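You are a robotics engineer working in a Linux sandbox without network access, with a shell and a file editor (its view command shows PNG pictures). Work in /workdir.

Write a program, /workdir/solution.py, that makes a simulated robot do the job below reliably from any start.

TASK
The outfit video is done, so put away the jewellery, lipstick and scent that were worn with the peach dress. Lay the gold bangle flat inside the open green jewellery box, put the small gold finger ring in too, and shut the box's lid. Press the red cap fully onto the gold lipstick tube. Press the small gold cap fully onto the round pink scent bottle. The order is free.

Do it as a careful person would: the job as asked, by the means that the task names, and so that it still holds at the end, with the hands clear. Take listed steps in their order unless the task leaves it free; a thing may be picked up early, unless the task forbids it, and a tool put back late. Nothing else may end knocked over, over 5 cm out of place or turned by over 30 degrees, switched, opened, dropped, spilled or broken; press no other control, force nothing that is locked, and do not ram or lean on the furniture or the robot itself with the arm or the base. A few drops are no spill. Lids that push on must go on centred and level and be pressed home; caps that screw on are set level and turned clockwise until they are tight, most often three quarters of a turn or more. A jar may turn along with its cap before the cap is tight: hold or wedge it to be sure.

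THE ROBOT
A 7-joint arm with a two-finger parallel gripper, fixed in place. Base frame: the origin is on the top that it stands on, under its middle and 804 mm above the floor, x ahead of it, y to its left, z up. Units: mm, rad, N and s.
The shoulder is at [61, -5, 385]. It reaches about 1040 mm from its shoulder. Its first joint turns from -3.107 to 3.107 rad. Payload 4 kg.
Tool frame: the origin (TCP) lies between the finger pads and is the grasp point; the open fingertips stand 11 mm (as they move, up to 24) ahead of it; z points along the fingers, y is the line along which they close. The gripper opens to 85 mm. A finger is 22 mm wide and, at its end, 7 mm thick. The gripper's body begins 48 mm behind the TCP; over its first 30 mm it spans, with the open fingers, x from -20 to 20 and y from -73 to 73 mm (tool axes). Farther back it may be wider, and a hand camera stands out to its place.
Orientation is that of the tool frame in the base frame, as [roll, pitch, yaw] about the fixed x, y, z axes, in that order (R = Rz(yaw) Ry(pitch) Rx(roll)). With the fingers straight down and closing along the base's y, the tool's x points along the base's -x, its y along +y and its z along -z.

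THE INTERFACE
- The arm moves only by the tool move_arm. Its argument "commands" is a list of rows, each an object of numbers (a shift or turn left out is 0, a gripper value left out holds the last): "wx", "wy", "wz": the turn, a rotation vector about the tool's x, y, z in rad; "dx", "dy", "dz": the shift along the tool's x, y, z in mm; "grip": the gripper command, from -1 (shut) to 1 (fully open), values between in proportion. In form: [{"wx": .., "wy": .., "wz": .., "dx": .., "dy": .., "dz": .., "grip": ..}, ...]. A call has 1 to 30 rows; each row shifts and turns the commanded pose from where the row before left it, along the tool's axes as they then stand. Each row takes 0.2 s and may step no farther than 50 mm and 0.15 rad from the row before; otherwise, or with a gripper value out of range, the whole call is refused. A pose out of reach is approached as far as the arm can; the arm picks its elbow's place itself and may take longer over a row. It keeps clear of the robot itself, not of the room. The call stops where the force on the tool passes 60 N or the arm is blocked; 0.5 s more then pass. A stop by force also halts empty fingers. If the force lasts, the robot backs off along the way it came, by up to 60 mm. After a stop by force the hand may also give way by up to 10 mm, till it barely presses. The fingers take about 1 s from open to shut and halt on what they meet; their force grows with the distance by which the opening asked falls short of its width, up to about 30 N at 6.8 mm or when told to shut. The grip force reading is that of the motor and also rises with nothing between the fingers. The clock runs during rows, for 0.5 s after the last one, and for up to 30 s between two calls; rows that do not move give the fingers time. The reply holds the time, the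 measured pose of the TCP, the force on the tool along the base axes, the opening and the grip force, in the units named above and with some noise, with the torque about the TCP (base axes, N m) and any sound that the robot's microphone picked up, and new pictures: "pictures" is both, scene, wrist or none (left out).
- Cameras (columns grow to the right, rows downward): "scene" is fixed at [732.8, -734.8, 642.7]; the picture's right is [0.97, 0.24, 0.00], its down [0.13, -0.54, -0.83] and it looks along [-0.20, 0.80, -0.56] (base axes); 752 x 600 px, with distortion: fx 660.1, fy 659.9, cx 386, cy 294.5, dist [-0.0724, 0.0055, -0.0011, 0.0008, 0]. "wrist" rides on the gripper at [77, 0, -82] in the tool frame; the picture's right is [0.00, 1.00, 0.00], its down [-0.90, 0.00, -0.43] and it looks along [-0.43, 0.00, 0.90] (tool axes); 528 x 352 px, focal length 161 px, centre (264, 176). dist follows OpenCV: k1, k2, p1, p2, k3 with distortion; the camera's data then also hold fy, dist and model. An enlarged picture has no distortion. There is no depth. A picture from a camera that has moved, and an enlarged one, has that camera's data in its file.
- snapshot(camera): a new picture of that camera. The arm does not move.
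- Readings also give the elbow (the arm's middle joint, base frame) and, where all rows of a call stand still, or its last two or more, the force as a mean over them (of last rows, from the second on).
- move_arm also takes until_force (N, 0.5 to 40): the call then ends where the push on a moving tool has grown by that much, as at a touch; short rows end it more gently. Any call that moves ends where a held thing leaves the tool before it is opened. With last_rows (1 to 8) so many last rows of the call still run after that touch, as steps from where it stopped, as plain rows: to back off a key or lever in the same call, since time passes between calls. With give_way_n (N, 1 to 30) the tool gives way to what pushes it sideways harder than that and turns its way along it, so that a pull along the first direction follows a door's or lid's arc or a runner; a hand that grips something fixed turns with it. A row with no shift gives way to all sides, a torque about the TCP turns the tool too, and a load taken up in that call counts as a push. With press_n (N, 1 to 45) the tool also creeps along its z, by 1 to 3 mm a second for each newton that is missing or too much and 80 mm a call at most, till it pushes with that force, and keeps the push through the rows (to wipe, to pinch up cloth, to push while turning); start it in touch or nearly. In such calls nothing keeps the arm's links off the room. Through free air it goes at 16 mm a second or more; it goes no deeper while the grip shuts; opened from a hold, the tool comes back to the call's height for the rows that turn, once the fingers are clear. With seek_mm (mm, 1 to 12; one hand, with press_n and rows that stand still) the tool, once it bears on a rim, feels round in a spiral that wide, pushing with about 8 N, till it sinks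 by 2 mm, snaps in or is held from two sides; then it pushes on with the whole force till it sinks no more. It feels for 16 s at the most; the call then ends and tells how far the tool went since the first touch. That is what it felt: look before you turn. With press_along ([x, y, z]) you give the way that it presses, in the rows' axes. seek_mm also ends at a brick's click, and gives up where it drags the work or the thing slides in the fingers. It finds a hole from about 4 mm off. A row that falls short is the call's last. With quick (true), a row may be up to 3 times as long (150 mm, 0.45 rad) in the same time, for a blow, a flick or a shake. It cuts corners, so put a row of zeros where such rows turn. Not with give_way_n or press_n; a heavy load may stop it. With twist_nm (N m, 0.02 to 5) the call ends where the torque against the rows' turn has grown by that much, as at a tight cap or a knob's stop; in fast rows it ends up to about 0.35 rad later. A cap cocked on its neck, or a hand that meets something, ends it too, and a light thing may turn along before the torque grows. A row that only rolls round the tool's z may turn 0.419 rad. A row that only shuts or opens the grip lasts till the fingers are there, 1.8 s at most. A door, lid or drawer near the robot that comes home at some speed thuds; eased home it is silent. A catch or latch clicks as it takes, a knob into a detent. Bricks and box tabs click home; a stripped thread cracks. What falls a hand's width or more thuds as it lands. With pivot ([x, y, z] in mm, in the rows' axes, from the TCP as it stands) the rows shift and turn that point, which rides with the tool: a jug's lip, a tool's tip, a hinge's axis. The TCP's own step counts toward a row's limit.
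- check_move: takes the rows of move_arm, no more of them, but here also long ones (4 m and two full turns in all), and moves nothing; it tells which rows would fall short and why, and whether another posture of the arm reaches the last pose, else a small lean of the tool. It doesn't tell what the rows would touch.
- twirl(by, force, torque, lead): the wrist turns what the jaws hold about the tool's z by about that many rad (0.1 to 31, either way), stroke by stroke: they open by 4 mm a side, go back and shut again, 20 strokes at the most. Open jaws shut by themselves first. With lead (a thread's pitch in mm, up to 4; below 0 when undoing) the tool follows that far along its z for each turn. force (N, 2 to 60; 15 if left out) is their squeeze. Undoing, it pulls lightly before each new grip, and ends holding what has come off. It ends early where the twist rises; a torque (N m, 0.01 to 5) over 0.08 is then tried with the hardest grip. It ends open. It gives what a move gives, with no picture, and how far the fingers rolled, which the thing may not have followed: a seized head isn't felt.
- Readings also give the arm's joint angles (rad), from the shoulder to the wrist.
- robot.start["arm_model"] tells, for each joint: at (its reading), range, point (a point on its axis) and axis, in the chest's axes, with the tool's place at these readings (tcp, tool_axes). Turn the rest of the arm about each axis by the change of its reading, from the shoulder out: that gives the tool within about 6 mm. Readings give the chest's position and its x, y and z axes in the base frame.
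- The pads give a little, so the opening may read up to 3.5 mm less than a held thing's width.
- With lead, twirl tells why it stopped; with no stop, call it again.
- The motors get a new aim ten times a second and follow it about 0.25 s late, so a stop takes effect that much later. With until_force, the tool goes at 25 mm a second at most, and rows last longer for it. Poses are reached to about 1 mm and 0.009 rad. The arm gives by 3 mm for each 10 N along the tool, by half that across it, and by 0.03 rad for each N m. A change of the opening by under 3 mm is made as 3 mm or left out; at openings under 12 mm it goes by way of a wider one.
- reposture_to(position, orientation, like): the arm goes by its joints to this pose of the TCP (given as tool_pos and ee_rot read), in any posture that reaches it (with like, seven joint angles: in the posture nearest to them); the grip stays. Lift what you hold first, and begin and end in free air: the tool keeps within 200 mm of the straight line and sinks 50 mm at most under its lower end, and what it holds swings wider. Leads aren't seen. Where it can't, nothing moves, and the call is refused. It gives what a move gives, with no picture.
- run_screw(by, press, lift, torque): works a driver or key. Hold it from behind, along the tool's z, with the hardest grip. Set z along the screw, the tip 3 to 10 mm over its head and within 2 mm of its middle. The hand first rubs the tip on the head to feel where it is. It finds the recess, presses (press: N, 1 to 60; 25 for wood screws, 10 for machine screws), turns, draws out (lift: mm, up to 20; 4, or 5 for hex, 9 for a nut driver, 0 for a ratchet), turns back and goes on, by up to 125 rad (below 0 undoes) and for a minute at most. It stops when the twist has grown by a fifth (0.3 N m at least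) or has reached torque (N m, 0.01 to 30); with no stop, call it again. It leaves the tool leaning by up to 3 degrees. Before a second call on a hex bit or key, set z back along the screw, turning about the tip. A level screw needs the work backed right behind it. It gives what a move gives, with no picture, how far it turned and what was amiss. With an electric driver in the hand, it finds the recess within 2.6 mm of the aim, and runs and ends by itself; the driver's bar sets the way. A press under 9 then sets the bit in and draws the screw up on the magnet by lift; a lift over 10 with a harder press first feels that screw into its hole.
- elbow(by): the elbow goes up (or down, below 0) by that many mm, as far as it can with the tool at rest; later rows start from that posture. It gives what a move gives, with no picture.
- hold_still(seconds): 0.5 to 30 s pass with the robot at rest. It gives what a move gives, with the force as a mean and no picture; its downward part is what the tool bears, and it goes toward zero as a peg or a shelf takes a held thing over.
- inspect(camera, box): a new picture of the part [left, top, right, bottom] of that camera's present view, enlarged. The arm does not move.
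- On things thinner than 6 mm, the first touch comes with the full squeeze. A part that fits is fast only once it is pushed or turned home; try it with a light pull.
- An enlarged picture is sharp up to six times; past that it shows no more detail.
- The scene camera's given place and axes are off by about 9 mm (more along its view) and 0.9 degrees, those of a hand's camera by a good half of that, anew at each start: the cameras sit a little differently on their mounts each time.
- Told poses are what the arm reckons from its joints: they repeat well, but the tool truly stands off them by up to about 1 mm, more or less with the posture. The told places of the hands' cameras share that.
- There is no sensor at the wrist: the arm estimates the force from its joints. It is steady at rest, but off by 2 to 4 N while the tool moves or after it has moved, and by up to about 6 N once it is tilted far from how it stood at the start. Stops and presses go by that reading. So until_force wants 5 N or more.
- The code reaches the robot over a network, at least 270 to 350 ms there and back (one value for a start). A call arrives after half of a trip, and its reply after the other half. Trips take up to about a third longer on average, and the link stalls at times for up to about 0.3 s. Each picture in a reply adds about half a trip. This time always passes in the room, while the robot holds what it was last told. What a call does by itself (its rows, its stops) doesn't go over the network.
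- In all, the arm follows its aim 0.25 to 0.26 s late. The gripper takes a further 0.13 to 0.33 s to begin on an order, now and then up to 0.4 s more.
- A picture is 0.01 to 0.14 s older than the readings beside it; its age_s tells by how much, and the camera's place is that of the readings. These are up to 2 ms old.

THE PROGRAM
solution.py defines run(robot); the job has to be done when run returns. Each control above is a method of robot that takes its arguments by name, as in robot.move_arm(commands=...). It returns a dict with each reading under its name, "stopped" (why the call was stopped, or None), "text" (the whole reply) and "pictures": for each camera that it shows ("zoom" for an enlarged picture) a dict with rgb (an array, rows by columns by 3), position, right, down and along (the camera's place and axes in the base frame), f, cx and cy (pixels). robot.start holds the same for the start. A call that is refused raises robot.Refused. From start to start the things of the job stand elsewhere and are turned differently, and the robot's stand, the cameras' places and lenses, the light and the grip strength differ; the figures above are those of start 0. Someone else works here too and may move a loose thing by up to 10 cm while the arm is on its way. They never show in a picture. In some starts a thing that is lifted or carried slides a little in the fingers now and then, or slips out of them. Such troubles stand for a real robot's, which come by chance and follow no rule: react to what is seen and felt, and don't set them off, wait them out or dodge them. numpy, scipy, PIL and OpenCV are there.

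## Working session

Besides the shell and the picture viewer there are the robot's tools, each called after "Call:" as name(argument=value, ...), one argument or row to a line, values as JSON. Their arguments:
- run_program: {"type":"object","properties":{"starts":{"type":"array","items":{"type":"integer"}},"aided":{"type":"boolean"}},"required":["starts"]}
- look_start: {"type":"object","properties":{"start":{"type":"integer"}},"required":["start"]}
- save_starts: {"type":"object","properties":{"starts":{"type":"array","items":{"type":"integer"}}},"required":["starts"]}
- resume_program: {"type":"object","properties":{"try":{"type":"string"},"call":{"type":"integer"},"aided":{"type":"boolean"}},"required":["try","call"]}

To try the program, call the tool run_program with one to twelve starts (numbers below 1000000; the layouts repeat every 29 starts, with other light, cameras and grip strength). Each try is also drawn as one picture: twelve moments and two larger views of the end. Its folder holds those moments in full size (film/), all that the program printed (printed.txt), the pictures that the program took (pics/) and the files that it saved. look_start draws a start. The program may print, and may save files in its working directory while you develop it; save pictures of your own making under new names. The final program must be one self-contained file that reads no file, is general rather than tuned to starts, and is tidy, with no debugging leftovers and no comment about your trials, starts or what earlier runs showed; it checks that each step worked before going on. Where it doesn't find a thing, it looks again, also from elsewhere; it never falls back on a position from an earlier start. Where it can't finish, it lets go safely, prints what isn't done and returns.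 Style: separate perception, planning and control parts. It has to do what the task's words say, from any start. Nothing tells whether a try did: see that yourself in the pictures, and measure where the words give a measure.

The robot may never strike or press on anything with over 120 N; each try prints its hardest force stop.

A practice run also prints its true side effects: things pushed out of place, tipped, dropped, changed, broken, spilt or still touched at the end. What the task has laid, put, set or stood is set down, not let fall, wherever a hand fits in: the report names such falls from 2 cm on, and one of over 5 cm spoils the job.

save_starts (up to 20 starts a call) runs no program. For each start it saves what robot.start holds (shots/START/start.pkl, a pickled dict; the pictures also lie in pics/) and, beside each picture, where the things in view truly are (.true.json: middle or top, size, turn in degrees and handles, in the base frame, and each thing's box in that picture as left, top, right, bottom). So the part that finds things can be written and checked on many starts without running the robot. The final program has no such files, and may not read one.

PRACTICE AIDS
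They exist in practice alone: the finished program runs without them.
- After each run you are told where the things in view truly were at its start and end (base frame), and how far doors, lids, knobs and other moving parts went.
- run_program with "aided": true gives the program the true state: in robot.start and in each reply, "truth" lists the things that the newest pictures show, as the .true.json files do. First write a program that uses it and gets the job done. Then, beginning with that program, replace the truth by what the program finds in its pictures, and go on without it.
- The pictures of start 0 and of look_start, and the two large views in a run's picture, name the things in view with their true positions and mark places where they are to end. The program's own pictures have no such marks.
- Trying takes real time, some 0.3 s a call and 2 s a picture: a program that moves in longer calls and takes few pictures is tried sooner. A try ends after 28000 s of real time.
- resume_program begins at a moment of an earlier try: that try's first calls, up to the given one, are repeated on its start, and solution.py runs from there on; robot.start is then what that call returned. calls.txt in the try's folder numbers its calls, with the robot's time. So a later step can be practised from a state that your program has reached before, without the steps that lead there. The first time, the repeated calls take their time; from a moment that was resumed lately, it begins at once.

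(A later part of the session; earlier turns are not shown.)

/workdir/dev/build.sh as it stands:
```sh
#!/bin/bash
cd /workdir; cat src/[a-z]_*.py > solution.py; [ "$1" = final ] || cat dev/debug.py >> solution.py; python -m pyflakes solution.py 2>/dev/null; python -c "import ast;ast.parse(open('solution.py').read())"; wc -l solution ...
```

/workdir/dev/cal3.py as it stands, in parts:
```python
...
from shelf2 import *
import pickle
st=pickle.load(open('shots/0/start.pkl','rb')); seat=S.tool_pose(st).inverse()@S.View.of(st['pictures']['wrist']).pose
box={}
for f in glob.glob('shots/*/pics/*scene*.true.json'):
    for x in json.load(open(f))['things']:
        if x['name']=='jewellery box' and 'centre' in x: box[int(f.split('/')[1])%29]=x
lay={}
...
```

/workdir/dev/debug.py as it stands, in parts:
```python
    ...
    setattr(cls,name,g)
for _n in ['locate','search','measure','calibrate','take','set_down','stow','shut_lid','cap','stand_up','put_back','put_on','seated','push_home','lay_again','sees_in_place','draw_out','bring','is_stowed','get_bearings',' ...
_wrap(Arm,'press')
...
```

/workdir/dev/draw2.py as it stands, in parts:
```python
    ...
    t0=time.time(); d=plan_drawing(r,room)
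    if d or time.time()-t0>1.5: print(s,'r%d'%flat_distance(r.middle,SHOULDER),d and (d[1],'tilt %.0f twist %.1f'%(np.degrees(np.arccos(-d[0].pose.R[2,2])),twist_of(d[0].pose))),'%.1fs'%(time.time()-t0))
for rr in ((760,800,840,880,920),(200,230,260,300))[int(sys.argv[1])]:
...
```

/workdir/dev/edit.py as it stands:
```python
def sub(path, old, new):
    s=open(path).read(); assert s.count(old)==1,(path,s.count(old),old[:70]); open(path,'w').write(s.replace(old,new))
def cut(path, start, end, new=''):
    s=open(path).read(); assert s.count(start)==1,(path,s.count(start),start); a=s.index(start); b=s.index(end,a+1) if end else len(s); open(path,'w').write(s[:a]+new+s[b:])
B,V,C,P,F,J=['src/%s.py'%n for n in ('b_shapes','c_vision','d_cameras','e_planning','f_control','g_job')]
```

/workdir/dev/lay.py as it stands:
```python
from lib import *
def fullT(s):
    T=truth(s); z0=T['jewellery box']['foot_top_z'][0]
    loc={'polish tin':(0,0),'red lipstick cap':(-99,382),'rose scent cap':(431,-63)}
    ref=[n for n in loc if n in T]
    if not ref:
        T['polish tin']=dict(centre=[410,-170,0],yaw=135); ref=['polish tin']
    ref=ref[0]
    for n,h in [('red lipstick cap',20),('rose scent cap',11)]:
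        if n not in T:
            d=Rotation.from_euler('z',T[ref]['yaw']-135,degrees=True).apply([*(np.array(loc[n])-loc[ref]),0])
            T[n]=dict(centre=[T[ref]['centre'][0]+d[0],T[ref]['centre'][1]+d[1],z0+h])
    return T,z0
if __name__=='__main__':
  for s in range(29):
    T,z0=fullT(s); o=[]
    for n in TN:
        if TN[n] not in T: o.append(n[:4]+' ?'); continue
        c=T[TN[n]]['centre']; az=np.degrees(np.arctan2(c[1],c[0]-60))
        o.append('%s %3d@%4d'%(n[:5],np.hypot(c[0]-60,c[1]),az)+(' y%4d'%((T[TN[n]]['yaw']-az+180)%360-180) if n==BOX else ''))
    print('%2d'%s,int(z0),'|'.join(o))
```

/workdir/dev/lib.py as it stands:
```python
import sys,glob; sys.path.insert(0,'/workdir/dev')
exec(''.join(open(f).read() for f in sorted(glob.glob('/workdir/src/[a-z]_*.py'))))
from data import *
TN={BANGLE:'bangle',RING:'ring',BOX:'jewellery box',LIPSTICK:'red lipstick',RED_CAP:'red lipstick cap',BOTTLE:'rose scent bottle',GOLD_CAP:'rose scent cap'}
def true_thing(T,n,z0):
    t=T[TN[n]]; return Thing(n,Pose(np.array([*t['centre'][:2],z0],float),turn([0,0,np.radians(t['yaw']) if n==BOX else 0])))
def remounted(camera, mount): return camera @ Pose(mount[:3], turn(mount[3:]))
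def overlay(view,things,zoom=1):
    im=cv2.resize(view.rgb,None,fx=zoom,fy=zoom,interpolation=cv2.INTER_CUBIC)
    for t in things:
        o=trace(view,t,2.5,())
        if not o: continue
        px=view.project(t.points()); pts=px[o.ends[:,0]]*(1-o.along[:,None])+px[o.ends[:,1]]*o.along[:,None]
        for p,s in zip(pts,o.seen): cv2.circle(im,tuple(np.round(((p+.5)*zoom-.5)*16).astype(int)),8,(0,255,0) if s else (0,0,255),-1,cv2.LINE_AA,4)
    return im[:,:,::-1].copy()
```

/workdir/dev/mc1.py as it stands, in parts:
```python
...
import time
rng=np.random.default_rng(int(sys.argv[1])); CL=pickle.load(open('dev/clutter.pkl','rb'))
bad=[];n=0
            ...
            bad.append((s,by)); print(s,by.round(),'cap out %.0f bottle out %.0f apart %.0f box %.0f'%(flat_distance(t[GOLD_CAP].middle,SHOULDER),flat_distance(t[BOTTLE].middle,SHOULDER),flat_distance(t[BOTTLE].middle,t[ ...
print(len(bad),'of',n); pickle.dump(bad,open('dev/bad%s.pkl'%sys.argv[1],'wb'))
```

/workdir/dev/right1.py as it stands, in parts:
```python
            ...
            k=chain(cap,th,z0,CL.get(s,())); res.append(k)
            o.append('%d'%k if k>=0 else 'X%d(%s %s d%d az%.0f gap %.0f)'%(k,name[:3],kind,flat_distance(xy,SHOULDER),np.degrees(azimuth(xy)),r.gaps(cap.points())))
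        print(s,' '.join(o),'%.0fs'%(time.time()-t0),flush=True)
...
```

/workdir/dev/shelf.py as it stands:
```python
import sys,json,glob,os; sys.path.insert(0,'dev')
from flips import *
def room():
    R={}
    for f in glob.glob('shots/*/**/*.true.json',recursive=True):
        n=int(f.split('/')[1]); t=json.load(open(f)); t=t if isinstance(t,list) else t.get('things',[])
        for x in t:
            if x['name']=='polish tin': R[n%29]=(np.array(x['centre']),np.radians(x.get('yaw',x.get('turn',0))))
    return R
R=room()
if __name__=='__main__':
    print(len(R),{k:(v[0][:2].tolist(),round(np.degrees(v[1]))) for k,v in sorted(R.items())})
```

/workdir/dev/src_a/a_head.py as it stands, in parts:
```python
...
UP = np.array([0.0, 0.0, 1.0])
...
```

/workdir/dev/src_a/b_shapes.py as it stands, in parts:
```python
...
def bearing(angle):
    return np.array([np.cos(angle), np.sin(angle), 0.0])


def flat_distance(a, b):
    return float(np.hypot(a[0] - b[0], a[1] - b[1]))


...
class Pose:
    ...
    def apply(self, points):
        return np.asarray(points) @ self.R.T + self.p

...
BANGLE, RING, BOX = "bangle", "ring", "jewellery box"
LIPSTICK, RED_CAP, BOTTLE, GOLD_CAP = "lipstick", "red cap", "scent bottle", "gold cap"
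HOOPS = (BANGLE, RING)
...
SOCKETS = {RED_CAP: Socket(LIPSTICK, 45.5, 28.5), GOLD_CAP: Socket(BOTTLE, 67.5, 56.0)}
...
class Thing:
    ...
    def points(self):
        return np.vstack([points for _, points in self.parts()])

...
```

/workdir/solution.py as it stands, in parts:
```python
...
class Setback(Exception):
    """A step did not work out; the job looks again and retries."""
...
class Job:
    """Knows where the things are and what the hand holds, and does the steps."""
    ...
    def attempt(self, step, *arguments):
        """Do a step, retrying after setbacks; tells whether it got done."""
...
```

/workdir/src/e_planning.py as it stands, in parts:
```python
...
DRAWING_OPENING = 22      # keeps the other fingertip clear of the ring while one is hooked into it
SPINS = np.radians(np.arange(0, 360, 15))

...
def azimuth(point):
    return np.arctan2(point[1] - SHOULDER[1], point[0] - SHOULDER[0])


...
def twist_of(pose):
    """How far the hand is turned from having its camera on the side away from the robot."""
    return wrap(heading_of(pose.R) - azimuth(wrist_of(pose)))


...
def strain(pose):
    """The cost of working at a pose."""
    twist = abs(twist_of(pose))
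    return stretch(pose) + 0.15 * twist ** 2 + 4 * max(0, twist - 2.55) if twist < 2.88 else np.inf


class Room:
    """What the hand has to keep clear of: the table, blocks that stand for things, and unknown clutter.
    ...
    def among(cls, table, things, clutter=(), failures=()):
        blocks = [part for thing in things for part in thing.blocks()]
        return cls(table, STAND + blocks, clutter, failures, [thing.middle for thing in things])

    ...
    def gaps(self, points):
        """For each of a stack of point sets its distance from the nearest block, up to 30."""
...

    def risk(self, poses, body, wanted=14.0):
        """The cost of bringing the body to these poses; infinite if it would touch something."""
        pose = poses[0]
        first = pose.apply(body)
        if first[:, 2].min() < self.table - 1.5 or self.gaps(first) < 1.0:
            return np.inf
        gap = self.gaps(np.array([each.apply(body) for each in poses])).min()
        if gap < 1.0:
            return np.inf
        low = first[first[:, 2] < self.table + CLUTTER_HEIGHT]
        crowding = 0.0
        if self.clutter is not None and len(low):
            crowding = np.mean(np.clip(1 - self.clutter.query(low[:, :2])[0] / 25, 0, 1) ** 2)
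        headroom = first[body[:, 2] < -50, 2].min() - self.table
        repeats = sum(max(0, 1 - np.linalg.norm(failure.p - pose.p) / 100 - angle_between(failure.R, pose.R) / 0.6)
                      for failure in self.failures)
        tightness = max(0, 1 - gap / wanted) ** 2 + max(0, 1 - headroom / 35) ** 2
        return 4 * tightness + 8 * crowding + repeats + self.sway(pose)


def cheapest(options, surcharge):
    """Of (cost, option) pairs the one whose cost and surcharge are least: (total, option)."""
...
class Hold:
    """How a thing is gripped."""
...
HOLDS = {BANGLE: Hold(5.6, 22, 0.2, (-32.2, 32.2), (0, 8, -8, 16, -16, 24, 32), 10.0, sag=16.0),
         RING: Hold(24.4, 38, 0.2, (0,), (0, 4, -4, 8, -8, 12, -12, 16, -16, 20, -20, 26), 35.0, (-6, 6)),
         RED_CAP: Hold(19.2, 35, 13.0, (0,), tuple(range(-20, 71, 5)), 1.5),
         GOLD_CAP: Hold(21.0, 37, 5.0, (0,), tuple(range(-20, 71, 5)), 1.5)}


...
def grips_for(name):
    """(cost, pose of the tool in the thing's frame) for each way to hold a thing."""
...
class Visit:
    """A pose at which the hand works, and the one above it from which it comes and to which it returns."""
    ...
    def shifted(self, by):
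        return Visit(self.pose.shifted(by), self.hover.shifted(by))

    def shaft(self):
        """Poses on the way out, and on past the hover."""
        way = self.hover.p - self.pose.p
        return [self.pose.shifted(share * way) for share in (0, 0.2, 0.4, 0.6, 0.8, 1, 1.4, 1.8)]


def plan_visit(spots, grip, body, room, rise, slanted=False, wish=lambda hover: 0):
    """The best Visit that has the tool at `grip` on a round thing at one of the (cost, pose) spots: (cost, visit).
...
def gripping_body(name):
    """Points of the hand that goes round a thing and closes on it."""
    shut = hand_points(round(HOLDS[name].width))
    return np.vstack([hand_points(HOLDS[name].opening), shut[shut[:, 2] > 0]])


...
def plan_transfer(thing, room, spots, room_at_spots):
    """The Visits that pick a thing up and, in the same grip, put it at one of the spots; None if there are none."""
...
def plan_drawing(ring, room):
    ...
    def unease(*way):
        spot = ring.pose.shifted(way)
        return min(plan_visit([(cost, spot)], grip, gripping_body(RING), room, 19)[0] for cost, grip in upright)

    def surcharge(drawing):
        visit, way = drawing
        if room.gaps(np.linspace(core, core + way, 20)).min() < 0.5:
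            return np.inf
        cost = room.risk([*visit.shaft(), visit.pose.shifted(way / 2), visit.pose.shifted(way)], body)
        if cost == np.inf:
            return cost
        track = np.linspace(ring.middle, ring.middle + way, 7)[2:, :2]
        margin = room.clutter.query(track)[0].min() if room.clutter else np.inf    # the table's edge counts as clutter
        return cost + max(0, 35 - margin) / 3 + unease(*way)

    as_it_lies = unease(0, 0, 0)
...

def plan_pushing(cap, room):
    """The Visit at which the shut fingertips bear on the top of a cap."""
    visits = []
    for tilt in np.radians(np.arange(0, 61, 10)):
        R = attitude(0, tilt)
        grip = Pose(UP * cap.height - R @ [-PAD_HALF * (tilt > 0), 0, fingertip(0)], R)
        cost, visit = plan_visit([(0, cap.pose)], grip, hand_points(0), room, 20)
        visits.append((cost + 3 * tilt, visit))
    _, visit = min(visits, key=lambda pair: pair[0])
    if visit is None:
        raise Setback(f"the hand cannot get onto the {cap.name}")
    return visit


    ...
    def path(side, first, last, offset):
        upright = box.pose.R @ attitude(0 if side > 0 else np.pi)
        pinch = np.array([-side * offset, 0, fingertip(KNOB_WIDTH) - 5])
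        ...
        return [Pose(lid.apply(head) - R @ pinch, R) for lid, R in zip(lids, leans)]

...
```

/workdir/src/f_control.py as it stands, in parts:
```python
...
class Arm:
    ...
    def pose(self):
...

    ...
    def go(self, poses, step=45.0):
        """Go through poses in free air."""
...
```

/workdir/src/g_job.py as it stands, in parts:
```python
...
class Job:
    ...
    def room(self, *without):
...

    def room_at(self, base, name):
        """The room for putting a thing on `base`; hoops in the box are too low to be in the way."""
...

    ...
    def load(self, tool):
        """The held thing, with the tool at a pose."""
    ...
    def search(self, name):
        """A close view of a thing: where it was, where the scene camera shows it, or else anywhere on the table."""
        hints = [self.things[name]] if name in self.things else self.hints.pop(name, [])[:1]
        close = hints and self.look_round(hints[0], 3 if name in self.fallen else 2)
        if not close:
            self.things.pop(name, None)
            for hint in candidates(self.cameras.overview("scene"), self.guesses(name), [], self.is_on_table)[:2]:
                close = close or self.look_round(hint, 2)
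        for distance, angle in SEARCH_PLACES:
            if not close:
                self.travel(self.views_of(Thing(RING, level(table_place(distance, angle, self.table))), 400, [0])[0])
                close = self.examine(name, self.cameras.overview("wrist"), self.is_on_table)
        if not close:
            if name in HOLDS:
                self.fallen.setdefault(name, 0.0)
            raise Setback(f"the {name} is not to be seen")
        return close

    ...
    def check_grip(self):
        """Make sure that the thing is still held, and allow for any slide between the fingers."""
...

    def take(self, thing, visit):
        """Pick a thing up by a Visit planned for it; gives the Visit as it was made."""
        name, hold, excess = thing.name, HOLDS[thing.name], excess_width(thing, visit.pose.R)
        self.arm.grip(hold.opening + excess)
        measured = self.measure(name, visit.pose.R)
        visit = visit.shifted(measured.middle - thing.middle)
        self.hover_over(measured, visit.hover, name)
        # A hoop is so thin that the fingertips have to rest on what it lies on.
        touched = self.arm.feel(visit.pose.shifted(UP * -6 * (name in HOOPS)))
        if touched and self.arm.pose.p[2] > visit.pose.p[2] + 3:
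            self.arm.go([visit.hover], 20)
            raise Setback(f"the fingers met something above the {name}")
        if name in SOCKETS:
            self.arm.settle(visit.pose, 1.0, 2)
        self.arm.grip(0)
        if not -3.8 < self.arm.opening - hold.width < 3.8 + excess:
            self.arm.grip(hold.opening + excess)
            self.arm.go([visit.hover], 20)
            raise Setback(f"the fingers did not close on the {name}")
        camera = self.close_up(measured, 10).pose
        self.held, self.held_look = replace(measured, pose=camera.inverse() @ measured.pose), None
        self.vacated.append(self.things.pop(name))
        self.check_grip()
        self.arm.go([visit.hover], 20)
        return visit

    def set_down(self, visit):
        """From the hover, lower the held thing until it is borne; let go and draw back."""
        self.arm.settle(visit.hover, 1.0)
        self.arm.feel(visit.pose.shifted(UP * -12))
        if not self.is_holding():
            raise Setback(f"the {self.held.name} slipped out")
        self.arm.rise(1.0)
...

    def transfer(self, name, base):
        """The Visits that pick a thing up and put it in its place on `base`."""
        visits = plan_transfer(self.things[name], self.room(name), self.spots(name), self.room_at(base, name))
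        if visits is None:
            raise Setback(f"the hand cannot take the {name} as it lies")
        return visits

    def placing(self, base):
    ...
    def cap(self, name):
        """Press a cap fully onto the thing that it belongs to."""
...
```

```bash
cd /workdir; cp -r src dev/src_048; python - <<'E'
import sys; sys.path.insert(0,'dev')
from edit import *
sub(P,"""         GOLD_CAP: Hold(21.0, 37, 5.0, (0,), tuple(range(-20, 71, 5)), 1.5)}
""","""         GOLD_CAP: Hold(21.0, 37, 5.0, (0,), tuple(range(-20, 71, 5)), 1.5),
         LIPSTICK: Hold(18.6, 35, 6.0, (0,), tuple(range(-20, 51, 10)), 1.5),
         BOTTLE: Hold(44.6, 60, 24.0, (0,), tuple(range(-20, 51, 10)), 1.5)}
""")
sub(P,"""    def risk(self, poses, body, wanted=14.0):""","""    def margin(self, start, way):
        \"\"\"How far a way over the table keeps from clutter, once it has begun; the table's edge counts as clutter.\"\"\"
        return self.clutter.query(np.linspace(start, start + way, 7)[2:, :2])[0].min() if self.clutter else np.inf

    def risk(self, poses, body, wanted=14.0):""")
sub(P,"""        if cost == np.inf:
            return cost
        track = np.linspace(ring.middle, ring.middle + way, 7)[2:, :2]
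        margin = room.clutter.query(track)[0].min() if room.clutter else np.inf    # the table's edge counts as clutter
        return cost + max(0, 35 - margin) / 3 + unease(*way)
""","""        return cost + max(0, 35 - room.margin(ring.middle, way)) / 3 + unease(*way) if cost < np.inf else cost
""")
sub(P,"""def plan_pushing(cap, room):""","""def plan_making_way(base, cap, room):
    \"\"\"How to grip a cap's base and shift it out of the hand's way to the cap: (Visit, way), or None.\"\"\"
    body, inward = gripping_body(base.name), -bearing(azimuth(cap.middle))
    picks = [plan_visit([(cost, base.pose)], grip, body, room, base.height, True) for cost, grip in grips_for(base.name)]
    _, visit = min(picks, key=lambda pair: pair[0])
    if visit is None:
        return None

    def hindrance(way):
        apart = (base.middle + way - cap.middle) * [1, 1, 0]
        return max(0, 120 - np.linalg.norm(apart - inward * np.clip(apart @ inward, 0, 60) / 2)) / 5

    def surcharge(way):
        if room.gaps(np.linspace(base.points(), base.points() + way, 6)[1:]).min() < 3:
            return np.inf
        crowding = max(0, base.radius + 20 - room.margin(base.middle, way)) / 3
        return strain(visit.pose.shifted(way)) + room.risk(visit.shifted(way).shaft(), body) + crowding

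    _, way = cheapest([(hindrance(way), way) for way in (SLIGHT_SHIFT * bearing(spin) for spin in SPINS)], surcharge)
    return None if way is None else (visit, way)


def plan_pushing(cap, room):""")
sub(P,"SPINS = np","SLIGHT_SHIFT = 42.0       # leaves a thing within its place\nSPINS = np")
sub(J,"            if name in HOLDS:\n","            if name in (*HOOPS, *SOCKETS):\n")
sub(J,'''    def take(self, thing, visit):
        """Pick a thing up by a Visit planned for it; gives the Visit as it was made."""
''','''    def grasp(self, thing, visit):
        """Grip a thing by a Visit planned for it; gives the Visit as it was made."""
''')
sub(J,'''        self.check_grip()
        self.arm.go([visit.hover], 20)
        return visit

    def set_down''','''        self.check_grip()
        return visit

    def take(self, thing, visit):
        """Grip a thing and lift it; gives the Visit as it was made."""
        visit = self.grasp(thing, visit)
        self.arm.go([visit.hover], 20)
        return visit

    def set_down''')
sub(J,'''    def transfer(self, name, base):''','''    def make_way(self, name):
        """If the thing that takes a cap stands close beside the cap, shift it, lifted only just off the table."""
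        base = self.things.get(SOCKETS[name].base) if name in SOCKETS else None
        is_close = base and flat_distance(base.middle, self.things[name].middle) < 80
        shift = is_close and plan_making_way(base, self.things[name], self.room(base.name))
        if shift:
            visit, way = self.grasp(base, shift[0]), shift[1]
            low = Visit(visit.pose, visit.pose.shifted(UP * 4))
            self.arm.go([low.hover, low.hover.shifted(way)], 6)
            self.set_down(low.shifted(way))
            self.arm.go([visit.hover.shifted(way)], 20)
            del self.fallen[base.name]

    def transfer(self, name, base):''')
sub(J,'''self.room_at(base, name))
        if visits is None:
            raise''','''self.room_at(base, name))
        if visits is None:
            self.make_way(name)
            raise''')
sub(J,'''spots)
            if visits is None:
                raise''','''spots)
            if visits is None:
                self.make_way(name)
                raise''')
E
cat > dev/mc2.py <<'E'
from lay import *
import time
CL=pickle.load(open('dev/clutter.pkl','rb'))
for s,by in pickle.load(open('dev/bad%s.pkl'%sys.argv[1],'rb')):
    T,z0=fullT(s); t={n_:true_thing(T,n_,z0) for n_ in TN if TN[n_] in T}
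    t[BOX]=replace(t[BOX],lid=0); t.pop(RING,None); t.pop(BANGLE,None); t.pop(RED_CAP,None)
    t[BOTTLE]=t[BOTTLE].shifted(by); d=flat_distance(t[BOTTLE].middle,t[GOLD_CAP].middle)
    if d>80: continue
    oth=lambda *x:[q for m,q in t.items() if m not in x]
    cl=CL.get(s); cl=() if cl is None else (np.vstack(list(cl.values())) if isinstance(cl,dict) else cl[0] if isinstance(cl,tuple) else cl)
    t0=time.time(); r=plan_making_way(t[BOTTLE],t[GOLD_CAP],Room.among(z0,oth(BOTTLE),cl)); dt=time.time()-t0
    if not r: print(s,by.round(),'no way'); continue
    v,way=r; t[BOTTLE]=t[BOTTLE].shifted(way)
    r1=Room.among(z0,oth(GOLD_CAP),cl)
    vw=plan_transfer(t[GOLD_CAP],r1,[(0,t[BOTTLE].pose.shifted(UP*56))],Room.among(z0,oth(GOLD_CAP,BOTTLE),cl))
    print(s,by.round(),'apart %.0f -> %.0f'%(d,flat_distance(t[BOTTLE].middle,t[GOLD_CAP].middle)),way.round(),'tilt %.0f twist %.1f'%(np.degrees(np.arccos(-v.pose.R[2,2])),twist_of(v.pose)),'margin %.0f'%r1.margin(t[BOTTLE].middle-way,way),'%.1fs'%dt,'gap %.0f'%r1.gaps(np.array([p.apply(gripping_body(GOLD_CAP)) for p in vw[0].shaft()])).min() if vw else 'STILL NONE')
E
export OMP_NUM_THREADS=1; python dev/mc2.py 1 > /tmp/a.txt 2>&1 & python dev/mc2.py 2; wait; cat /tmp/a.txt
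```

```text
0 [ -2. -60.   0.] apart 47 -> 76 [-30. -30.   0.] tilt 20 twist -0.3 margin 36 0.1s gap 14
0 [  7. -97.   0.] apart 43 -> 82 [-21. -36.   0.] tilt 20 twist 0.4 margin 49 0.1s gap 9
2 [67.  3.  0.] apart 44 -> 77 [-41.  11.   0.] tilt 40 twist -0.7 margin 16 0.1s gap 7
2 [ 44. -54.   0.] apart 42 -> 84 [-36. -21.   0.] tilt 30 twist 0.4 margin 43 0.1s gap 11
5 [ 33. -27.   0.] apart 48 -> 90 [-21. -36.   0.] tilt 20 twist 0.1 margin 28 0.1s gap 18
5 [89. 44.  0.] apart 42 -> 58 [-36.  21.   0.] tilt 30 twist 0.6 margin 21 0.1s gap 2
9 [14. 90.  0.] apart 53 -> 94 [-21. -36.   0.] tilt 30 twist -0.2 margin 72 0.0s gap 11
17 [66. 63.  0.] apart 51 -> 92 [-21. -36.   0.] tilt 30 twist 0.1 margin 49 0.0s gap 10
24 [-58.  76.   0.] apart 44 -> 80 [-21. -36.   0.] tilt 20 twist -0.2 margin 70 0.0s gap 17
27 [17. 60.  0.] apart 55 -> 93 [-21. -36.   0.] tilt 30 twist 0.1 margin 81 0.0s gap 16
27 [25. 92.  0.] apart 41 -> 83 [-42.   0.   0.] tilt 30 twist 0.0 margin 58 0.0s gap 6
28 [37. 91.  0.] apart 47 -> 80 [-21. -36.   0.] tilt 20 twist 0.1 margin 115 0.0s gap 11
2 [58.  2.  0.] apart 47 -> 83 [-41.  11.   0.] tilt 30 twist -0.3 margin 19 0.1s gap 6
2 [ 28. -39.   0.] apart 54 -> 93 [-36. -21.   0.] tilt 20 twist 0.3 margin 30 0.1s gap 17
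4 [-41.  89.   0.] apart 49 -> 87 [-21. -36.   0.] tilt 30 twist 0.3 margin 50 0.1s gap 12
5 [29. 40.  0.] apart 47 -> 89 [-30.  30.   0.] tilt 20 twist 0.0 margin 50 0.1s gap 13
10 [-28.  70.   0.] apart 46 -> 79 [-21. -36.   0.] tilt 30 twist 0.0 margin 93 0.0s gap 4
10 [ 4. 36.  0.] apart 43 -> 84 [-21. -36.   0.] tilt 40 twist 0.4 margin 47 0.0s gap 9
11 [ 23. -34.   0.] apart 49 -> 82 [21. 36.  0.] tilt 20 twist -0.3 margin 31 0.0s gap 10
11 [ 14. -47.   0.] apart 43 -> 85 [-30.  30.   0.] tilt 20 twist 0.3 margin 43 0.1s gap 19
17 [81. 54.  0.] apart 50 -> 92 [-11. -41.   0.] tilt 40 twist 0.1 margin 75 0.0s gap 16
27 [75. 34.  0.] apart 50 -> 90 [-11. -41.   0.] tilt 50 twist -0.6 margin 77 0.0s gap 23
27 [16. 34.  0.] apart 71 -> 112 [-21. -36.   0.] tilt 30 twist 0.1 margin 86 0.0s gap 13
```

```bash
cd /workdir; python - <<'E'
import sys; sys.path.insert(0,'dev')
from edit import *
cut(P,'def plan_making_way','def plan_pushing','''def plan_making_way(base, cap, room):
    """How to grip a cap's base and shift it from where the hand needs room for the cap: (Visit, way), or None."""
    body, needed = gripping_body(base.name), cap.middle - 15 * bearing(azimuth(cap.middle))
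    _, visit = min((plan_visit([(cost, base.pose)], grip, body, room, base.height, True)
                    for cost, grip in grips_for(base.name)), key=lambda pair: pair[0])
    if visit is None:
        return None

    def surcharge(way):
        if room.gaps(np.linspace(base.points(), base.points() + way, 6)[1:]).min() < 3:
            return np.inf
        crowding = max(0, base.radius + 20 - room.margin(base.middle, way)) / 3
        return strain(visit.pose.shifted(way)) + room.risk(visit.shifted(way).shaft(), body) + crowding

    ways = [SLIGHT_SHIFT * bearing(spin) for spin in SPINS]
    _, way = cheapest([(-flat_distance(base.middle + way, needed) / 4, way) for way in ways], surcharge)
    return None if way is None else (visit, way)


''')
sub('dev/debug.py',"'take','set_down'","'take','grasp','make_way','set_down'")
E
export OMP_NUM_THREADS=1; python dev/mc2.py 1 > /tmp/a.txt 2>&1 & python dev/mc2.py 2; wait; cat /tmp/a.txt; dev/build.sh
```

```text
0 [ -2. -60.   0.] apart 47 -> 76 [-30. -30.   0.] tilt 20 twist -0.3 margin 36 0.1s gap 14
0 [  7. -97.   0.] apart 43 -> 84 [-30. -30.   0.] tilt 20 twist 0.4 margin 49 0.1s gap 17
2 [67.  3.  0.] apart 44 -> 77 [-41.  11.   0.] tilt 40 twist -0.7 margin 16 0.1s gap 7
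2 [ 44. -54.   0.] apart 42 -> 84 [-36. -21.   0.] tilt 30 twist 0.4 margin 43 0.1s gap 11
5 [ 33. -27.   0.] apart 48 -> 90 [-21. -36.   0.] tilt 20 twist 0.1 margin 28 0.1s gap 18
5 [89. 44.  0.] apart 42 -> 84 [30. 30.  0.] tilt 30 twist 0.6 margin 1 0.1s gap 30
9 [14. 90.  0.] apart 53 -> 94 [-21. -36.   0.] tilt 30 twist -0.2 margin 72 0.0s gap 11
17 [66. 63.  0.] apart 51 -> 92 [-21. -36.   0.] tilt 30 twist 0.1 margin 49 0.0s gap 10
24 [-58.  76.   0.] apart 44 -> 86 [-36. -21.   0.] tilt 20 twist -0.2 margin 72 0.0s gap 19
27 [17. 60.  0.] apart 55 -> 96 [-30. -30.   0.] tilt 30 twist 0.1 margin 82 0.0s gap 15
27 [25. 92.  0.] apart 41 -> 83 [-41.  11.   0.] tilt 30 twist 0.0 margin 57 0.0s gap 5
28 [37. 91.  0.] apart 47 -> 89 [-41. -11.   0.] tilt 20 twist 0.1 margin 114 0.0s gap 20
2 [58.  2.  0.] apart 47 -> 83 [-41.  11.   0.] tilt 30 twist -0.3 margin 19 0.1s gap 6
2 [ 28. -39.   0.] apart 54 -> 93 [-36. -21.   0.] tilt 20 twist 0.3 margin 30 0.1s gap 17
4 [-41.  89.   0.] apart 49 -> 90 [-30. -30.   0.] tilt 30 twist 0.3 margin 61 0.1s gap 10
5 [29. 40.  0.] apart 47 -> 89 [-30.  30.   0.] tilt 20 twist 0.0 margin 50 0.1s gap 13
10 [-28.  70.   0.] apart 46 -> 86 [-36. -21.   0.] tilt 30 twist 0.0 margin 109 0.0s gap 8
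10 [ 4. 36.  0.] apart 43 -> 84 [-21. -36.   0.] tilt 40 twist 0.4 margin 47 0.0s gap 9
11 [ 23. -34.   0.] apart 49 -> 82 [-41.  11.   0.] tilt 20 twist -0.3 margin 50 0.1s gap 17
11 [ 14. -47.   0.] apart 43 -> 85 [-30.  30.   0.] tilt 20 twist 0.3 margin 43 0.1s gap 19
17 [81. 54.  0.] apart 50 -> 92 [-11. -41.   0.] tilt 40 twist 0.1 margin 75 0.0s gap 16
27 [75. 34.  0.] apart 50 -> 92 [ -0. -42.   0.] tilt 50 twist -0.6 margin 77 0.0s gap 21
27 [16. 34.  0.] apart 71 -> 113 [-30. -30.   0.] tilt 30 twist 0.1 margin 86 0.0s gap 13
2286 solution.py
```

Call:
run_program(
  starts=[317],
  aided=true,
)

```text
start 317: the program ran to its end; ended at 472 s after 299 calls; force stops 0; side effects: none; picture: runs/049_start317/film.png
truly, at the start (base frame, mm): bangle middle [788.0, -87.0, -1.0], turned -142.0 degrees; jewellery box top [525.0, 33.0, 2.0], turned 152.0 degrees; ring middle [675.0, 4.0, -2.0], turned -170.0 degrees; jewellery box middle [525.0, 33.0, 21.0], turned 152.0 degrees; jewellery box lid middle [463.0, 65.0, 105.0], turned to 100.0 degrees (shut 0.0, open 100.0); red lipstick middle [474.0, 188.0, 28.0], turned 77.0 degrees; rose scent bottle middle [846.0, -317.0, 31.0], turned 5.0 degrees; boot lace end middle [280.0, -412.0, 177.0]; polish lid middle [481.0, -170.0, 11.0], turned 135.0 degrees; boot lace end middle [224.0, -357.0, 177.0]; boot lace end middle [205.0, -331.0, 177.0]; polish tin middle [481.0, -170.0, 4.0], turned 135.0 degrees; shoe brush middle [371.0, -194.0, 16.0], turned 140.0 degrees; polish dauber middle [424.0, -99.0, 33.0], turned 135.0 degrees; boot lace end middle [150.0, -275.0, 177.0]; laced boot middle [263.0, -377.0, 114.0], turned -135.0 degrees
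truly, at the end (base frame, mm): jewellery box middle [523.0, 32.0, 21.0], turned 152.0 degrees; jewellery box lid middle [527.0, 30.0, 52.0], turned to -0.0 degrees (shut 0.0, open 100.0); red lipstick middle [474.0, 188.0, 28.0], turned 77.0 degrees; rose scent bottle middle [845.0, -317.0, 31.0], turned 5.0 degrees; rose scent cap middle [845.0, -317.0, 63.0], turned 120.0 degrees; polish lid middle [481.0, -170.0, 11.0], turned 135.0 degrees; polish tin middle [481.0, -170.0, 4.0], turned 135.0 degrees; second bench drawer middle [908.0, -424.0, -131.0], slid to 0.0 (shut 0.0, open 340.0); right yoke tassel cord middle [804.0, -626.0, 1.0]; third bench drawer middle [551.0, -67.0, -131.0], slid to -0.0 (shut 0.0, open 340.0); polish dauber middle [424.0, -99.0, 33.0], turned 135.0 degrees; shoe brush middle [371.0, -194.0, 16.0], turned 140.0 degrees; right neck tassel cord middle [770.0, -694.0, 1.0]
truly, parts that move: jewellery box lid turns from 0 (shut) to 100 (open) degrees: 100 at the start, -0 to 100 on the way, -0 at the end; second bench drawer slides from 0 (shut) to 340 (open) mm: 0 at the start, 0 to 0 on the way, 0 at the end; third bench drawer slides from 0 (shut) to 340 (open) mm: -0 at the start, -0 to -0 on the way, -0 at the end; fourth bench drawer slides from 0 (shut) to 340 (open) mm: 0 at the start, 0 to 0 on the way, 0 at the end
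All done.
```

```bash
cd /workdir; cat > dev/exp_way.py <<'E'

def _run(robot):
    job = Job(robot)
    job.lids=(0.0,)
    s=Job.search
    def search(self,name):
        if name in HOOPS or name in (RED_CAP,LIPSTICK): raise Setback('skipped')
        return s(self,name)
    Job.search=search
    job.attempt(job.get_bearings)
    print(job.attempt(job.cap,GOLD_CAP)); job.attempt(job.withdraw)
E
dev/build.sh; cat dev/exp_way.py >> solution.py; grep -n "" runs/048_start317/calls.txt | sed -n 262,268p | cut -c1-150
```

```text
2286 solution.py
262:262 432.6 s inspect
263:263 435.0 s move_arm
264:264 436.1 s move_arm
265:265 437.5 s move_arm
266:266 437.9 s snapshot
267:267 441.4 s move_arm
268:268 441.9 s inspect
```

Call:
resume_program(
  try="048_start317",
  call=267,
  aided=true,
)

```text
start 317: the program ran to its end; ended at 442 s after 0 calls; force stops 0; side effects: none; picture: runs/050_start317/film.png
truly, at the start (base frame, mm): bangle middle [788.0, -87.0, -1.0], turned -142.0 degrees; jewellery box top [525.0, 33.0, 2.0], turned 152.0 degrees; ring middle [675.0, 4.0, -2.0], turned -170.0 degrees; jewellery box middle [525.0, 33.0, 21.0], turned 152.0 degrees; jewellery box lid middle [463.0, 65.0, 105.0], turned to 100.0 degrees (shut 0.0, open 100.0); red lipstick middle [474.0, 188.0, 28.0], turned 77.0 degrees; rose scent bottle middle [846.0, -317.0, 31.0], turned 5.0 degrees; boot lace end middle [280.0, -412.0, 177.0]; polish lid middle [481.0, -170.0, 11.0], turned 135.0 degrees; boot lace end middle [224.0, -357.0, 177.0]; boot lace end middle [205.0, -331.0, 177.0]; polish tin middle [481.0, -170.0, 4.0], turned 135.0 degrees; shoe brush middle [371.0, -194.0, 16.0], turned 140.0 degrees; polish dauber middle [424.0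, -99.0, 33.0], turned 135.0 degrees; boot lace end middle [150.0, -275.0, 177.0]; laced boot middle [263.0, -377.0, 114.0], turned -135.0 degrees
truly, at the end (base frame, mm): jewellery box middle [523.0, 33.0, 21.0], turned 152.0 degrees; jewellery box lid middle [526.0, 32.0, 52.0], turned to -0.0 degrees (shut 0.0, open 100.0); red lipstick middle [473.0, 188.0, 28.0], turned 77.0 degrees; rose scent bottle middle [863.0, -223.0, 31.0], turned 3.0 degrees; rose scent cap middle [912.0, -233.0, 7.0], turned 135.0 degrees; polish lid middle [481.0, -170.0, 11.0], turned 135.0 degrees; polish tin middle [481.0, -170.0, 4.0], turned 135.0 degrees; polish dauber middle [424.0, -99.0, 33.0], turned 135.0 degrees; second bench drawer middle [908.0, -424.0, -131.0], slid to 0.0 (shut 0.0, open 340.0); third bench drawer middle [551.0, -67.0, -131.0], slid to -0.0 (shut 0.0, open 340.0)
truly, parts that move: jewellery box lid turns from 0 (shut) to 100 (open) degrees: 100 at the start, -0 to 100 on the way, -0 at the end; second bench drawer slides from 0 (shut) to 340 (open) mm: 0 at the start, 0 to 0 on the way, 0 at the end; third bench drawer slides from 0 (shut) to 340 (open) mm: -0 at the start, -0 to -0 on the way, -0 at the end
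Traceback (most recent call last):
  File "solution.py", line 2284, in run
    try: _run(_Spy(robot))
         ~~~~^^^^^^^^^^^^^
  File "solution.py", line 2289, in _run
    job = Job(robot)
  File "solution.py", line 1605, in __init__
    self.cameras = Cameras(robot, self.arm)
                   ~~~~~~~^^^^^^^^^^^^^^^^^
  File "solution.py", line 770, in __init__
    self.told_seat = tool_pose(robot.start).inverse() @ self.whole["wrist"].pose
                                                        ~~~~~~~~~~^^^^^^^^^
KeyError: 'wrist'
```

```bash
cd /workdir; python - <<'E'
s=open('dev/exp_way.py').read()
s=s.replace("    job = Job(robot)\n","""    import pickle
    r=robot.move_arm(commands=[{}],pictures='both')
    robot.start=dict(robot.start,**r)
    print('arm_model' in robot.start)
    job = Job(robot)
""")
open('dev/exp_way.py','w').write(s)
E
dev/build.sh; cat dev/exp_way.py >> solution.py; sed -n '/^def joint_screws/,/^def drift_of/p' src/d_cameras.py
```

```text
2286 solution.py
def joint_screws(start, joints):
    """For each joint at these readings, how the hand shifts and turns per radian of it."""
    model, screws = start["arm_model"], []
    link = Pose(np.array(start["chest position"], float), np.transpose(start["chest axes"]))
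    for point, axis, angle in zip(np.array(model["point"]), np.array(model["axis"]), np.subtract(joints, model["at"])):
        screws.append([*np.cross(link.apply(point), link.R @ axis), *link.R @ axis])
        swing = turn(axis * angle)
        link = link @ Pose(point - swing @ point, swing)
    return np.array(screws)


def drift_of(offsets, screws):
```

Call:
resume_program(
  try="048_start317",
  call=267,
  aided=true,
)

```text
start 317: the program ran to its end; ended at 719 s after 145 calls; force stops 0; side effects: none; picture: runs/051_start317/film.png
truly, at the start (base frame, mm): bangle middle [788.0, -87.0, -1.0], turned -142.0 degrees; jewellery box top [525.0, 33.0, 2.0], turned 152.0 degrees; ring middle [675.0, 4.0, -2.0], turned -170.0 degrees; jewellery box middle [525.0, 33.0, 21.0], turned 152.0 degrees; jewellery box lid middle [463.0, 65.0, 105.0], turned to 100.0 degrees (shut 0.0, open 100.0); red lipstick middle [474.0, 188.0, 28.0], turned 77.0 degrees; rose scent bottle middle [846.0, -317.0, 31.0], turned 5.0 degrees; boot lace end middle [280.0, -412.0, 177.0]; polish lid middle [481.0, -170.0, 11.0], turned 135.0 degrees; boot lace end middle [224.0, -357.0, 177.0]; boot lace end middle [205.0, -331.0, 177.0]; polish tin middle [481.0, -170.0, 4.0], turned 135.0 degrees; shoe brush middle [371.0, -194.0, 16.0], turned 140.0 degrees; polish dauber middle [424.0, -99.0, 33.0], turned 135.0 degrees; boot lace end middle [150.0, -275.0, 177.0]; laced boot middle [263.0, -377.0, 114.0], turned -135.0 degrees
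truly, at the end (base frame, mm): jewellery box middle [523.0, 33.0, 21.0], turned 152.0 degrees; jewellery box lid middle [526.0, 32.0, 52.0], turned to -0.0 degrees (shut 0.0, open 100.0); red lipstick middle [473.0, 188.0, 28.0], turned 77.0 degrees; rose scent bottle middle [825.0, -211.0, 31.0], turned 3.0 degrees; rose scent cap middle [825.0, -211.0, 63.0], turned 91.0 degrees; polish lid middle [481.0, -170.0, 11.0], turned 135.0 degrees; polish tin middle [481.0, -170.0, 4.0], turned 135.0 degrees; third bench drawer middle [551.0, -67.0, -131.0], slid to -0.0 (shut 0.0, open 340.0); polish dauber middle [424.0, -99.0, 33.0], turned 135.0 degrees; shoe brush middle [371.0, -194.0, 16.0], turned 140.0 degrees; second bench drawer middle [908.0, -424.0, -131.0], slid to 0.0 (shut 0.0, open 340.0)
truly, parts that move: jewellery box lid turns from 0 (shut) to 100 (open) degrees: 100 at the start, -0 to 100 on the way, -0 at the end; second bench drawer slides from 0 (shut) to 340 (open) mm: 0 at the start, 0 to 0 on the way, 0 at the end; third bench drawer slides from 0 (shut) to 340 (open) mm: -0 at the start, -0 to -0 on the way, -0 at the end
True
Looking round: skipped.
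Looking round: skipped.
Looking round: skipped.
Looking round: skipped.
Setback: the hand camera could not be calibrated.
Looking round: skipped.
Looking round: skipped.
Looking round: skipped.
Looking round: skipped.
Setback: the hand camera could not be calibrated.
Looking round: skipped.
Looking round: skipped.
Looking round: skipped.
Looking round: skipped.
Setback: the hand camera could not be calibrated.
Looking round: skipped.
Looking round: skipped.
Looking round: skipped.
Looking round: skipped.
Setback: the hand camera could not be calibrated.
Setback: the hand cannot take the gold cap as it lies.
True
```

```bash
cd /workdir; awk '/> make_way/{f=1} f' runs/051_start317/log.txt | grep -v watch | cut -c1-190 | head -40; python dev/gate.py 048 | tail -15; python dev/shelf2.py 048 210 | tail; python dev/flips.py 048 | tail -5; grep -h ^mount runs/048*/log.txt | cut -c1-200
```

```text
> make_way gold cap #65 cpu 83
> grasp #65 cpu 83
   #66 t 609.6 rows 1 g=0.41  [733.8, -185.8, 250.0] [-3.14, -0.524, -0.267] f [1.7, -1.5, -1.1] w 60.5 q [-0.3  0.7  0.   1.4 -0.   0.4  0. ]  
> measure scent bottle #66 cpu 83
   #67 t 612.1 rows 8   [787.7, -163.5, 112.9] [-3.14, -0.524, -0.265] f [-0.1, -2.2, 0.8] w 60.5 q [-0.2  1.   0.1  1.3 -0.1  0.3 -0. ]  
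   #69 t 614.9 rows 6   [769.0, -232.2, 113.3] [-3.14, -0.524, -0.259] f [0.5, -1.4, 0.0] w 60.5 q [-0.4  1.  -0.   1.3 -0.   0.3  0.1]  
   #70 fit scent bottle 2 sup 0.93 [ 862.47 -221.65   -8.18] moved [ 3.93  1.52 -8.18] rot [0. 0. 0.]  ERR [-0.53  1.35 -5.98] tilt 0
   #71 t 617.6 rows 6   [851.4, -218.5, 106.3] [-3.14, -0.524, -0.259] f [0.5, -1.6, 0.8] w 60.5 q [-0.3  1.2  0.   0.9 -0.   0.5  0. ]  
> sees_in_place #71 cpu 83
   #72 fit scent bottle 1 sup 0.97 [ 862.65 -221.76   -8.49] moved [ 0.19 -0.11 -0.31] rot [0. 0. 0.]  ERR [-0.35  1.24 -6.29] tilt 0
   #73 t 621.9 rows 14  F [850.6, -218.2, 39.4] [-3.14, -0.526, -0.267] f [0.6, 0.0, 1.8] w 60.5 q [-0.3  1.3  0.   0.9 -0.   0.4  0. ]  
   #74 t 624.0 rows 1 g=-1.00  [850.6, -218.6, 40.0] [-3.14, -0.526, -0.267] f [0.4, -1.1, 2.0] w 47.3 q [-0.3  1.3  0.   0.9 -0.   0.4  0. ]  
   #76 fit scent bottle 1 sup 0.99 [-13.4   -0.3   48.21] moved [ 0.   -0.27  0.  ] rot [0. 0. 0.]  INHAND
   #76 fit scent bottle 1 sup 0.99 [-14.44  -0.29  48.7 ] moved [-0.76  0.    0.66] rot [-0.01 -0.55 -0.01]  INHAND
   #77 REL scent bottle [ 7.11  0.52 15.28] believed [ 3.26 -0.31 19.49] tilt 0 
   #77 t 627.7 rows 8   [809.8, -207.0, 43.7] [-3.14, -0.522, -0.258] f [1.3, -0.6, -0.4] w 47.3 q [-0.3  1.2  0.   1.1 -0.   0.3  0. ]  
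> set_down #77 cpu 83
   #78 t 629.3 rows 4  F [810.5, -207.5, 40.4] [-3.14, -0.527, -0.258] f [0.3, -1.7, 2.0] w 47.3 q [-0.3  1.2 -0.   1.1 -0.   0.3  0. ]  stopped in row 4: the force on the tool changed by as
   #79 t 630.4 rows 1   [810.0, -207.6, 40.8] [3.136, -0.52, -0.265] f [0.0, -0.4, -1.8] w 47.3 q [-0.3  1.2  0.   1.1 -0.   0.3  0. ]  
   #80 t 631.9 rows 1 g=0.30  [810.4, -207.3, 40.8] [3.138, -0.52, -0.265] f [0.7, -0.7, 0.3] w 55.8 q [-0.3  1.2  0.   1.1 -0.   0.3  0. ]  
   #81 t 632.9 rows 1   [810.3, -207.4, 44.3] [-3.14, -0.527, -0.258] f [0.5, -1.1, -0.6] w 55.8 q [-0.3  1.2  0.   1.1 -0.   0.3  0. ]  
   #82 t 634.6 rows 4   [809.8, -208.1, 106.2] [3.138, -0.523, -0.263] f [0.2, -1.8, 0.4] w 55.8 q [-0.3  1.1  0.   1.1 -0.   0.4  0. ]  
< bring SETBACK the hand cannot take the gold cap as it lies
< put_on SETBACK the hand cannot take the gold cap as it lies
< cap SETBACK the hand cannot take the gold cap as it lies
> withdraw #82 cpu 83
> cap gold cap #82 cpu 83
> seated gold cap #82 cpu 83
> put_on gold cap #82 cpu 83
> locate gold cap #82 cpu 83
> search gold cap #82 cpu 83
   #83 t 636.7 rows 6   [782.5, -195.3, 218.2] [3.138, -0.523, -0.263] f [0.6, -1.1, 0.3] w 55.8 q [-0.3  0.9  0.   1.2 -0.   0.5  0. ]  
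   #84 detect gold cap [(0.87, [909.0, -230.0, 10.0])]
   #85 fit gold cap 1 sup 0.99 [ 911.99 -231.79  -10.13] moved [  3.43  -0.99 -10.13] rot [0. 0. 0.]  ERR [-0.01  1.21 -6.88] tilt 0
> bring gold cap scent bottle #85 cpu 84
> locate scent bottle #85 cpu 84
> search scent bottle #85 cpu 84
   #86 t 640.0 rows 6   [695.5, -175.7, 242.2] [-3.138, -0.527, -0.272] f [0.3, -1.5, 0.1] w 55.8 q [-0.3  0.7  0.   1.6 -0.   0.3  0. ]  
   #87 detect scent bottle [(0.52, [820.0, -209.0, 33.0])]
   #88 fit scent bottle 1 sup 0.96 [ 821.29 -209.31   -3.95] moved [ 1.56 -0.33 -3.95] rot [0. 0. 0.]  ERR [-1.71  1.69 -1.75] tilt 0
13
[[47.4 46.6 47.3  0.7 -0.3]
 [47.5 46.8 47.5  1.8 -0.1]
 [48.  47.2 48.   2.7  1.3]
 [48.8 47.8 48.8  3.3  2.3]
 [48.9 48.7 49.   4.   2.4]]
[('049_start317', np.float64(48.8), np.float64(47.6), np.float64(49.0), np.float64(0.7), np.float64(1.4)), ('048_start314', np.float64(48.9), np.float64(48.7), np.float64(48.9), np.float64(2.4), np.float64(2.4)), ('048_start312', np.float64(48.7), np.float64(47.2), np.float64(48.4), np.float64(3.3), np.float64(-0.3)), ('048_start315', np.float64(48.2), np.float64(47.3), np.float64(48.3), np.float64(2.5), np.float64(1.5)), ('048_start323', np.float64(48.5), np.float64(47.0), np.float64(48.3), np.float64(2.3), np.float64(1.3)), ('048_start321', np.float64(48.0), np.float64(46.6), np.float64(48.1), np.float64(2.9), np.float64(0.9))]
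0.1 0.2 34 0
0.2 0.3 74 0
0.3 0.4 185 0
0.4 0.5 506 0
0.5 1.1 1546 0
mount [-4.96 -0.92  1.58] [0.28 0.16 0.27] [ 437.91 -140.27    2.3 ] dq [-0.01  1.27  0.16  0.3   0.78  0.23 -0.06] [0.09 0.06 0.09 0.25 0.17 0.19 0.19 0.16 0.05 0.03 0.09 0.06]
mount [2.29 3.72 6.67] [-0.58  0.32  0.49] [713.39 -22.07  -1.79] dq [ 0.01 -0.32 -0.46 -0.29 -0.72  0.98 -0.12] [0.09 0.1  0.05 0.09 0.05 0.13 0.1  0.14 0.16 0.07 0.05 0.03]
mount [ 7.51  1.46 -5.44] [ 0.55 -0.67  0.22] [663.08 -43.37  -1.59] dq [ 0.01  0.27  0.71  0.02  0.19  0.48 -0.24] [0.12 0.05 0.02 0.1  0.15 0.04 0.2  0.08 0.05 0.06 0.23 0.03]
mount [ 0.54 -0.71  9.06] [ 0.11 -0.2   0.03] [595.27  -1.87  -2.25] dq [-0.    0.4  -0.48  0.21 -0.07 -0.55 -0.08] [0.1  0.13 0.05 0.4  0.14 0.07 0.09 0.15 0.09 0.24 0.16 0.12]
mount [-3.54  0.84 -5.86] [-0.25  0.2   0.44] [504.7   92.9   -2.28] dq [-0.    0.09 -1.25 -0.22  0.43  0.35 -0.08] [0.11 0.01 0.05 0.04 0.06 0.09 0.2  0.05 0.03 0.04 0.21 0.04]
mount [-0.07 -2.17 -7.02] [-0.07  0.27  0.15] [675.49   3.23  -2.24] dq [ 0.    0.18  0.02  0.39 -0.31 -0.22 -0.02] [0.07 0.07 0.1  0.11 0.01 0.01 0.02 0.05 0.08 0.05 0.07 0.05]
mount [ 1.92 -2.83  4.66] [-0.15 -0.02 -0.3 ] [664.51 -57.23  -2.2 ] dq [0.   0.62 0.04 0.96 0.29 0.07 0.12] [0.06 0.02 0.07 0.06 0.04 0.07 0.02 0.1  0.06 0.03 0.1  0.1 ]
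mount [-7.96 -2.87  6.53] [-0.27  0.25 -0.16] [633.93 -16.5   -2.2 ] dq [-0.02 -0.96 -0.06 -1.11 -1.33  0.42  0.17] [0.05 0.07 0.06 0.34 0.09 0.1  0.05 0.11 0.05 0.03 0.14 0.09]
mount [-0.58  0.46  1.81] [-0.35 -0.27 -0.21] [484.69 188.23  -1.93] dq [-0.01  0.49  0.84 -0.29 -0.1   0.11  0.06] [0.09 0.07 0.06 0.11 0.13 0.27 0.1  0.18 0.09 0.1  0.15 0.11]
mount [-2.06  0.26  2.71] [ 0.06 -0.03 -0.52] [516.16 240.64  -2.18] dq [-0.01  0.57  0.54 -0.05  0.23  0.23  0.2 ] [0.05 0.08 0.08 0.21 0.04 0.15 0.1  0.05 0.19 0.09 0.13 0.12]
mount [ 1.44  3.5  10.76] [ 0.64 -0.46  0.76] [528.88  22.6   -2.76] dq [ 0.   -0.05 -0.61 -0.55  0.53 -0.58 -0.24] [0.12 0.14 0.09 0.04 0.07 0.04 0.16 0.22 0.13 0.48 0.06 0.16]
mount [-3.95 -0.36  4.57] [-0.48 -0.44 -0.1 ] [705.24 -18.67  -2.06] dq [-0.02  0.27  0.46 -0.9   0.    0.79  0.  ] [0.05 0.17 0.11 0.1  0.08 0.06 0.13 0.18 0.2  0.11 0.07 0.05]
```

```bash
cd /workdir; sed -i 's/BOTTLE: Hold(44.6, 60, 24.0/BOTTLE: Hold(46.5, 62, 24.0/' src/e_planning.py; dev/build.sh
```

```text
2286 solution.py
```

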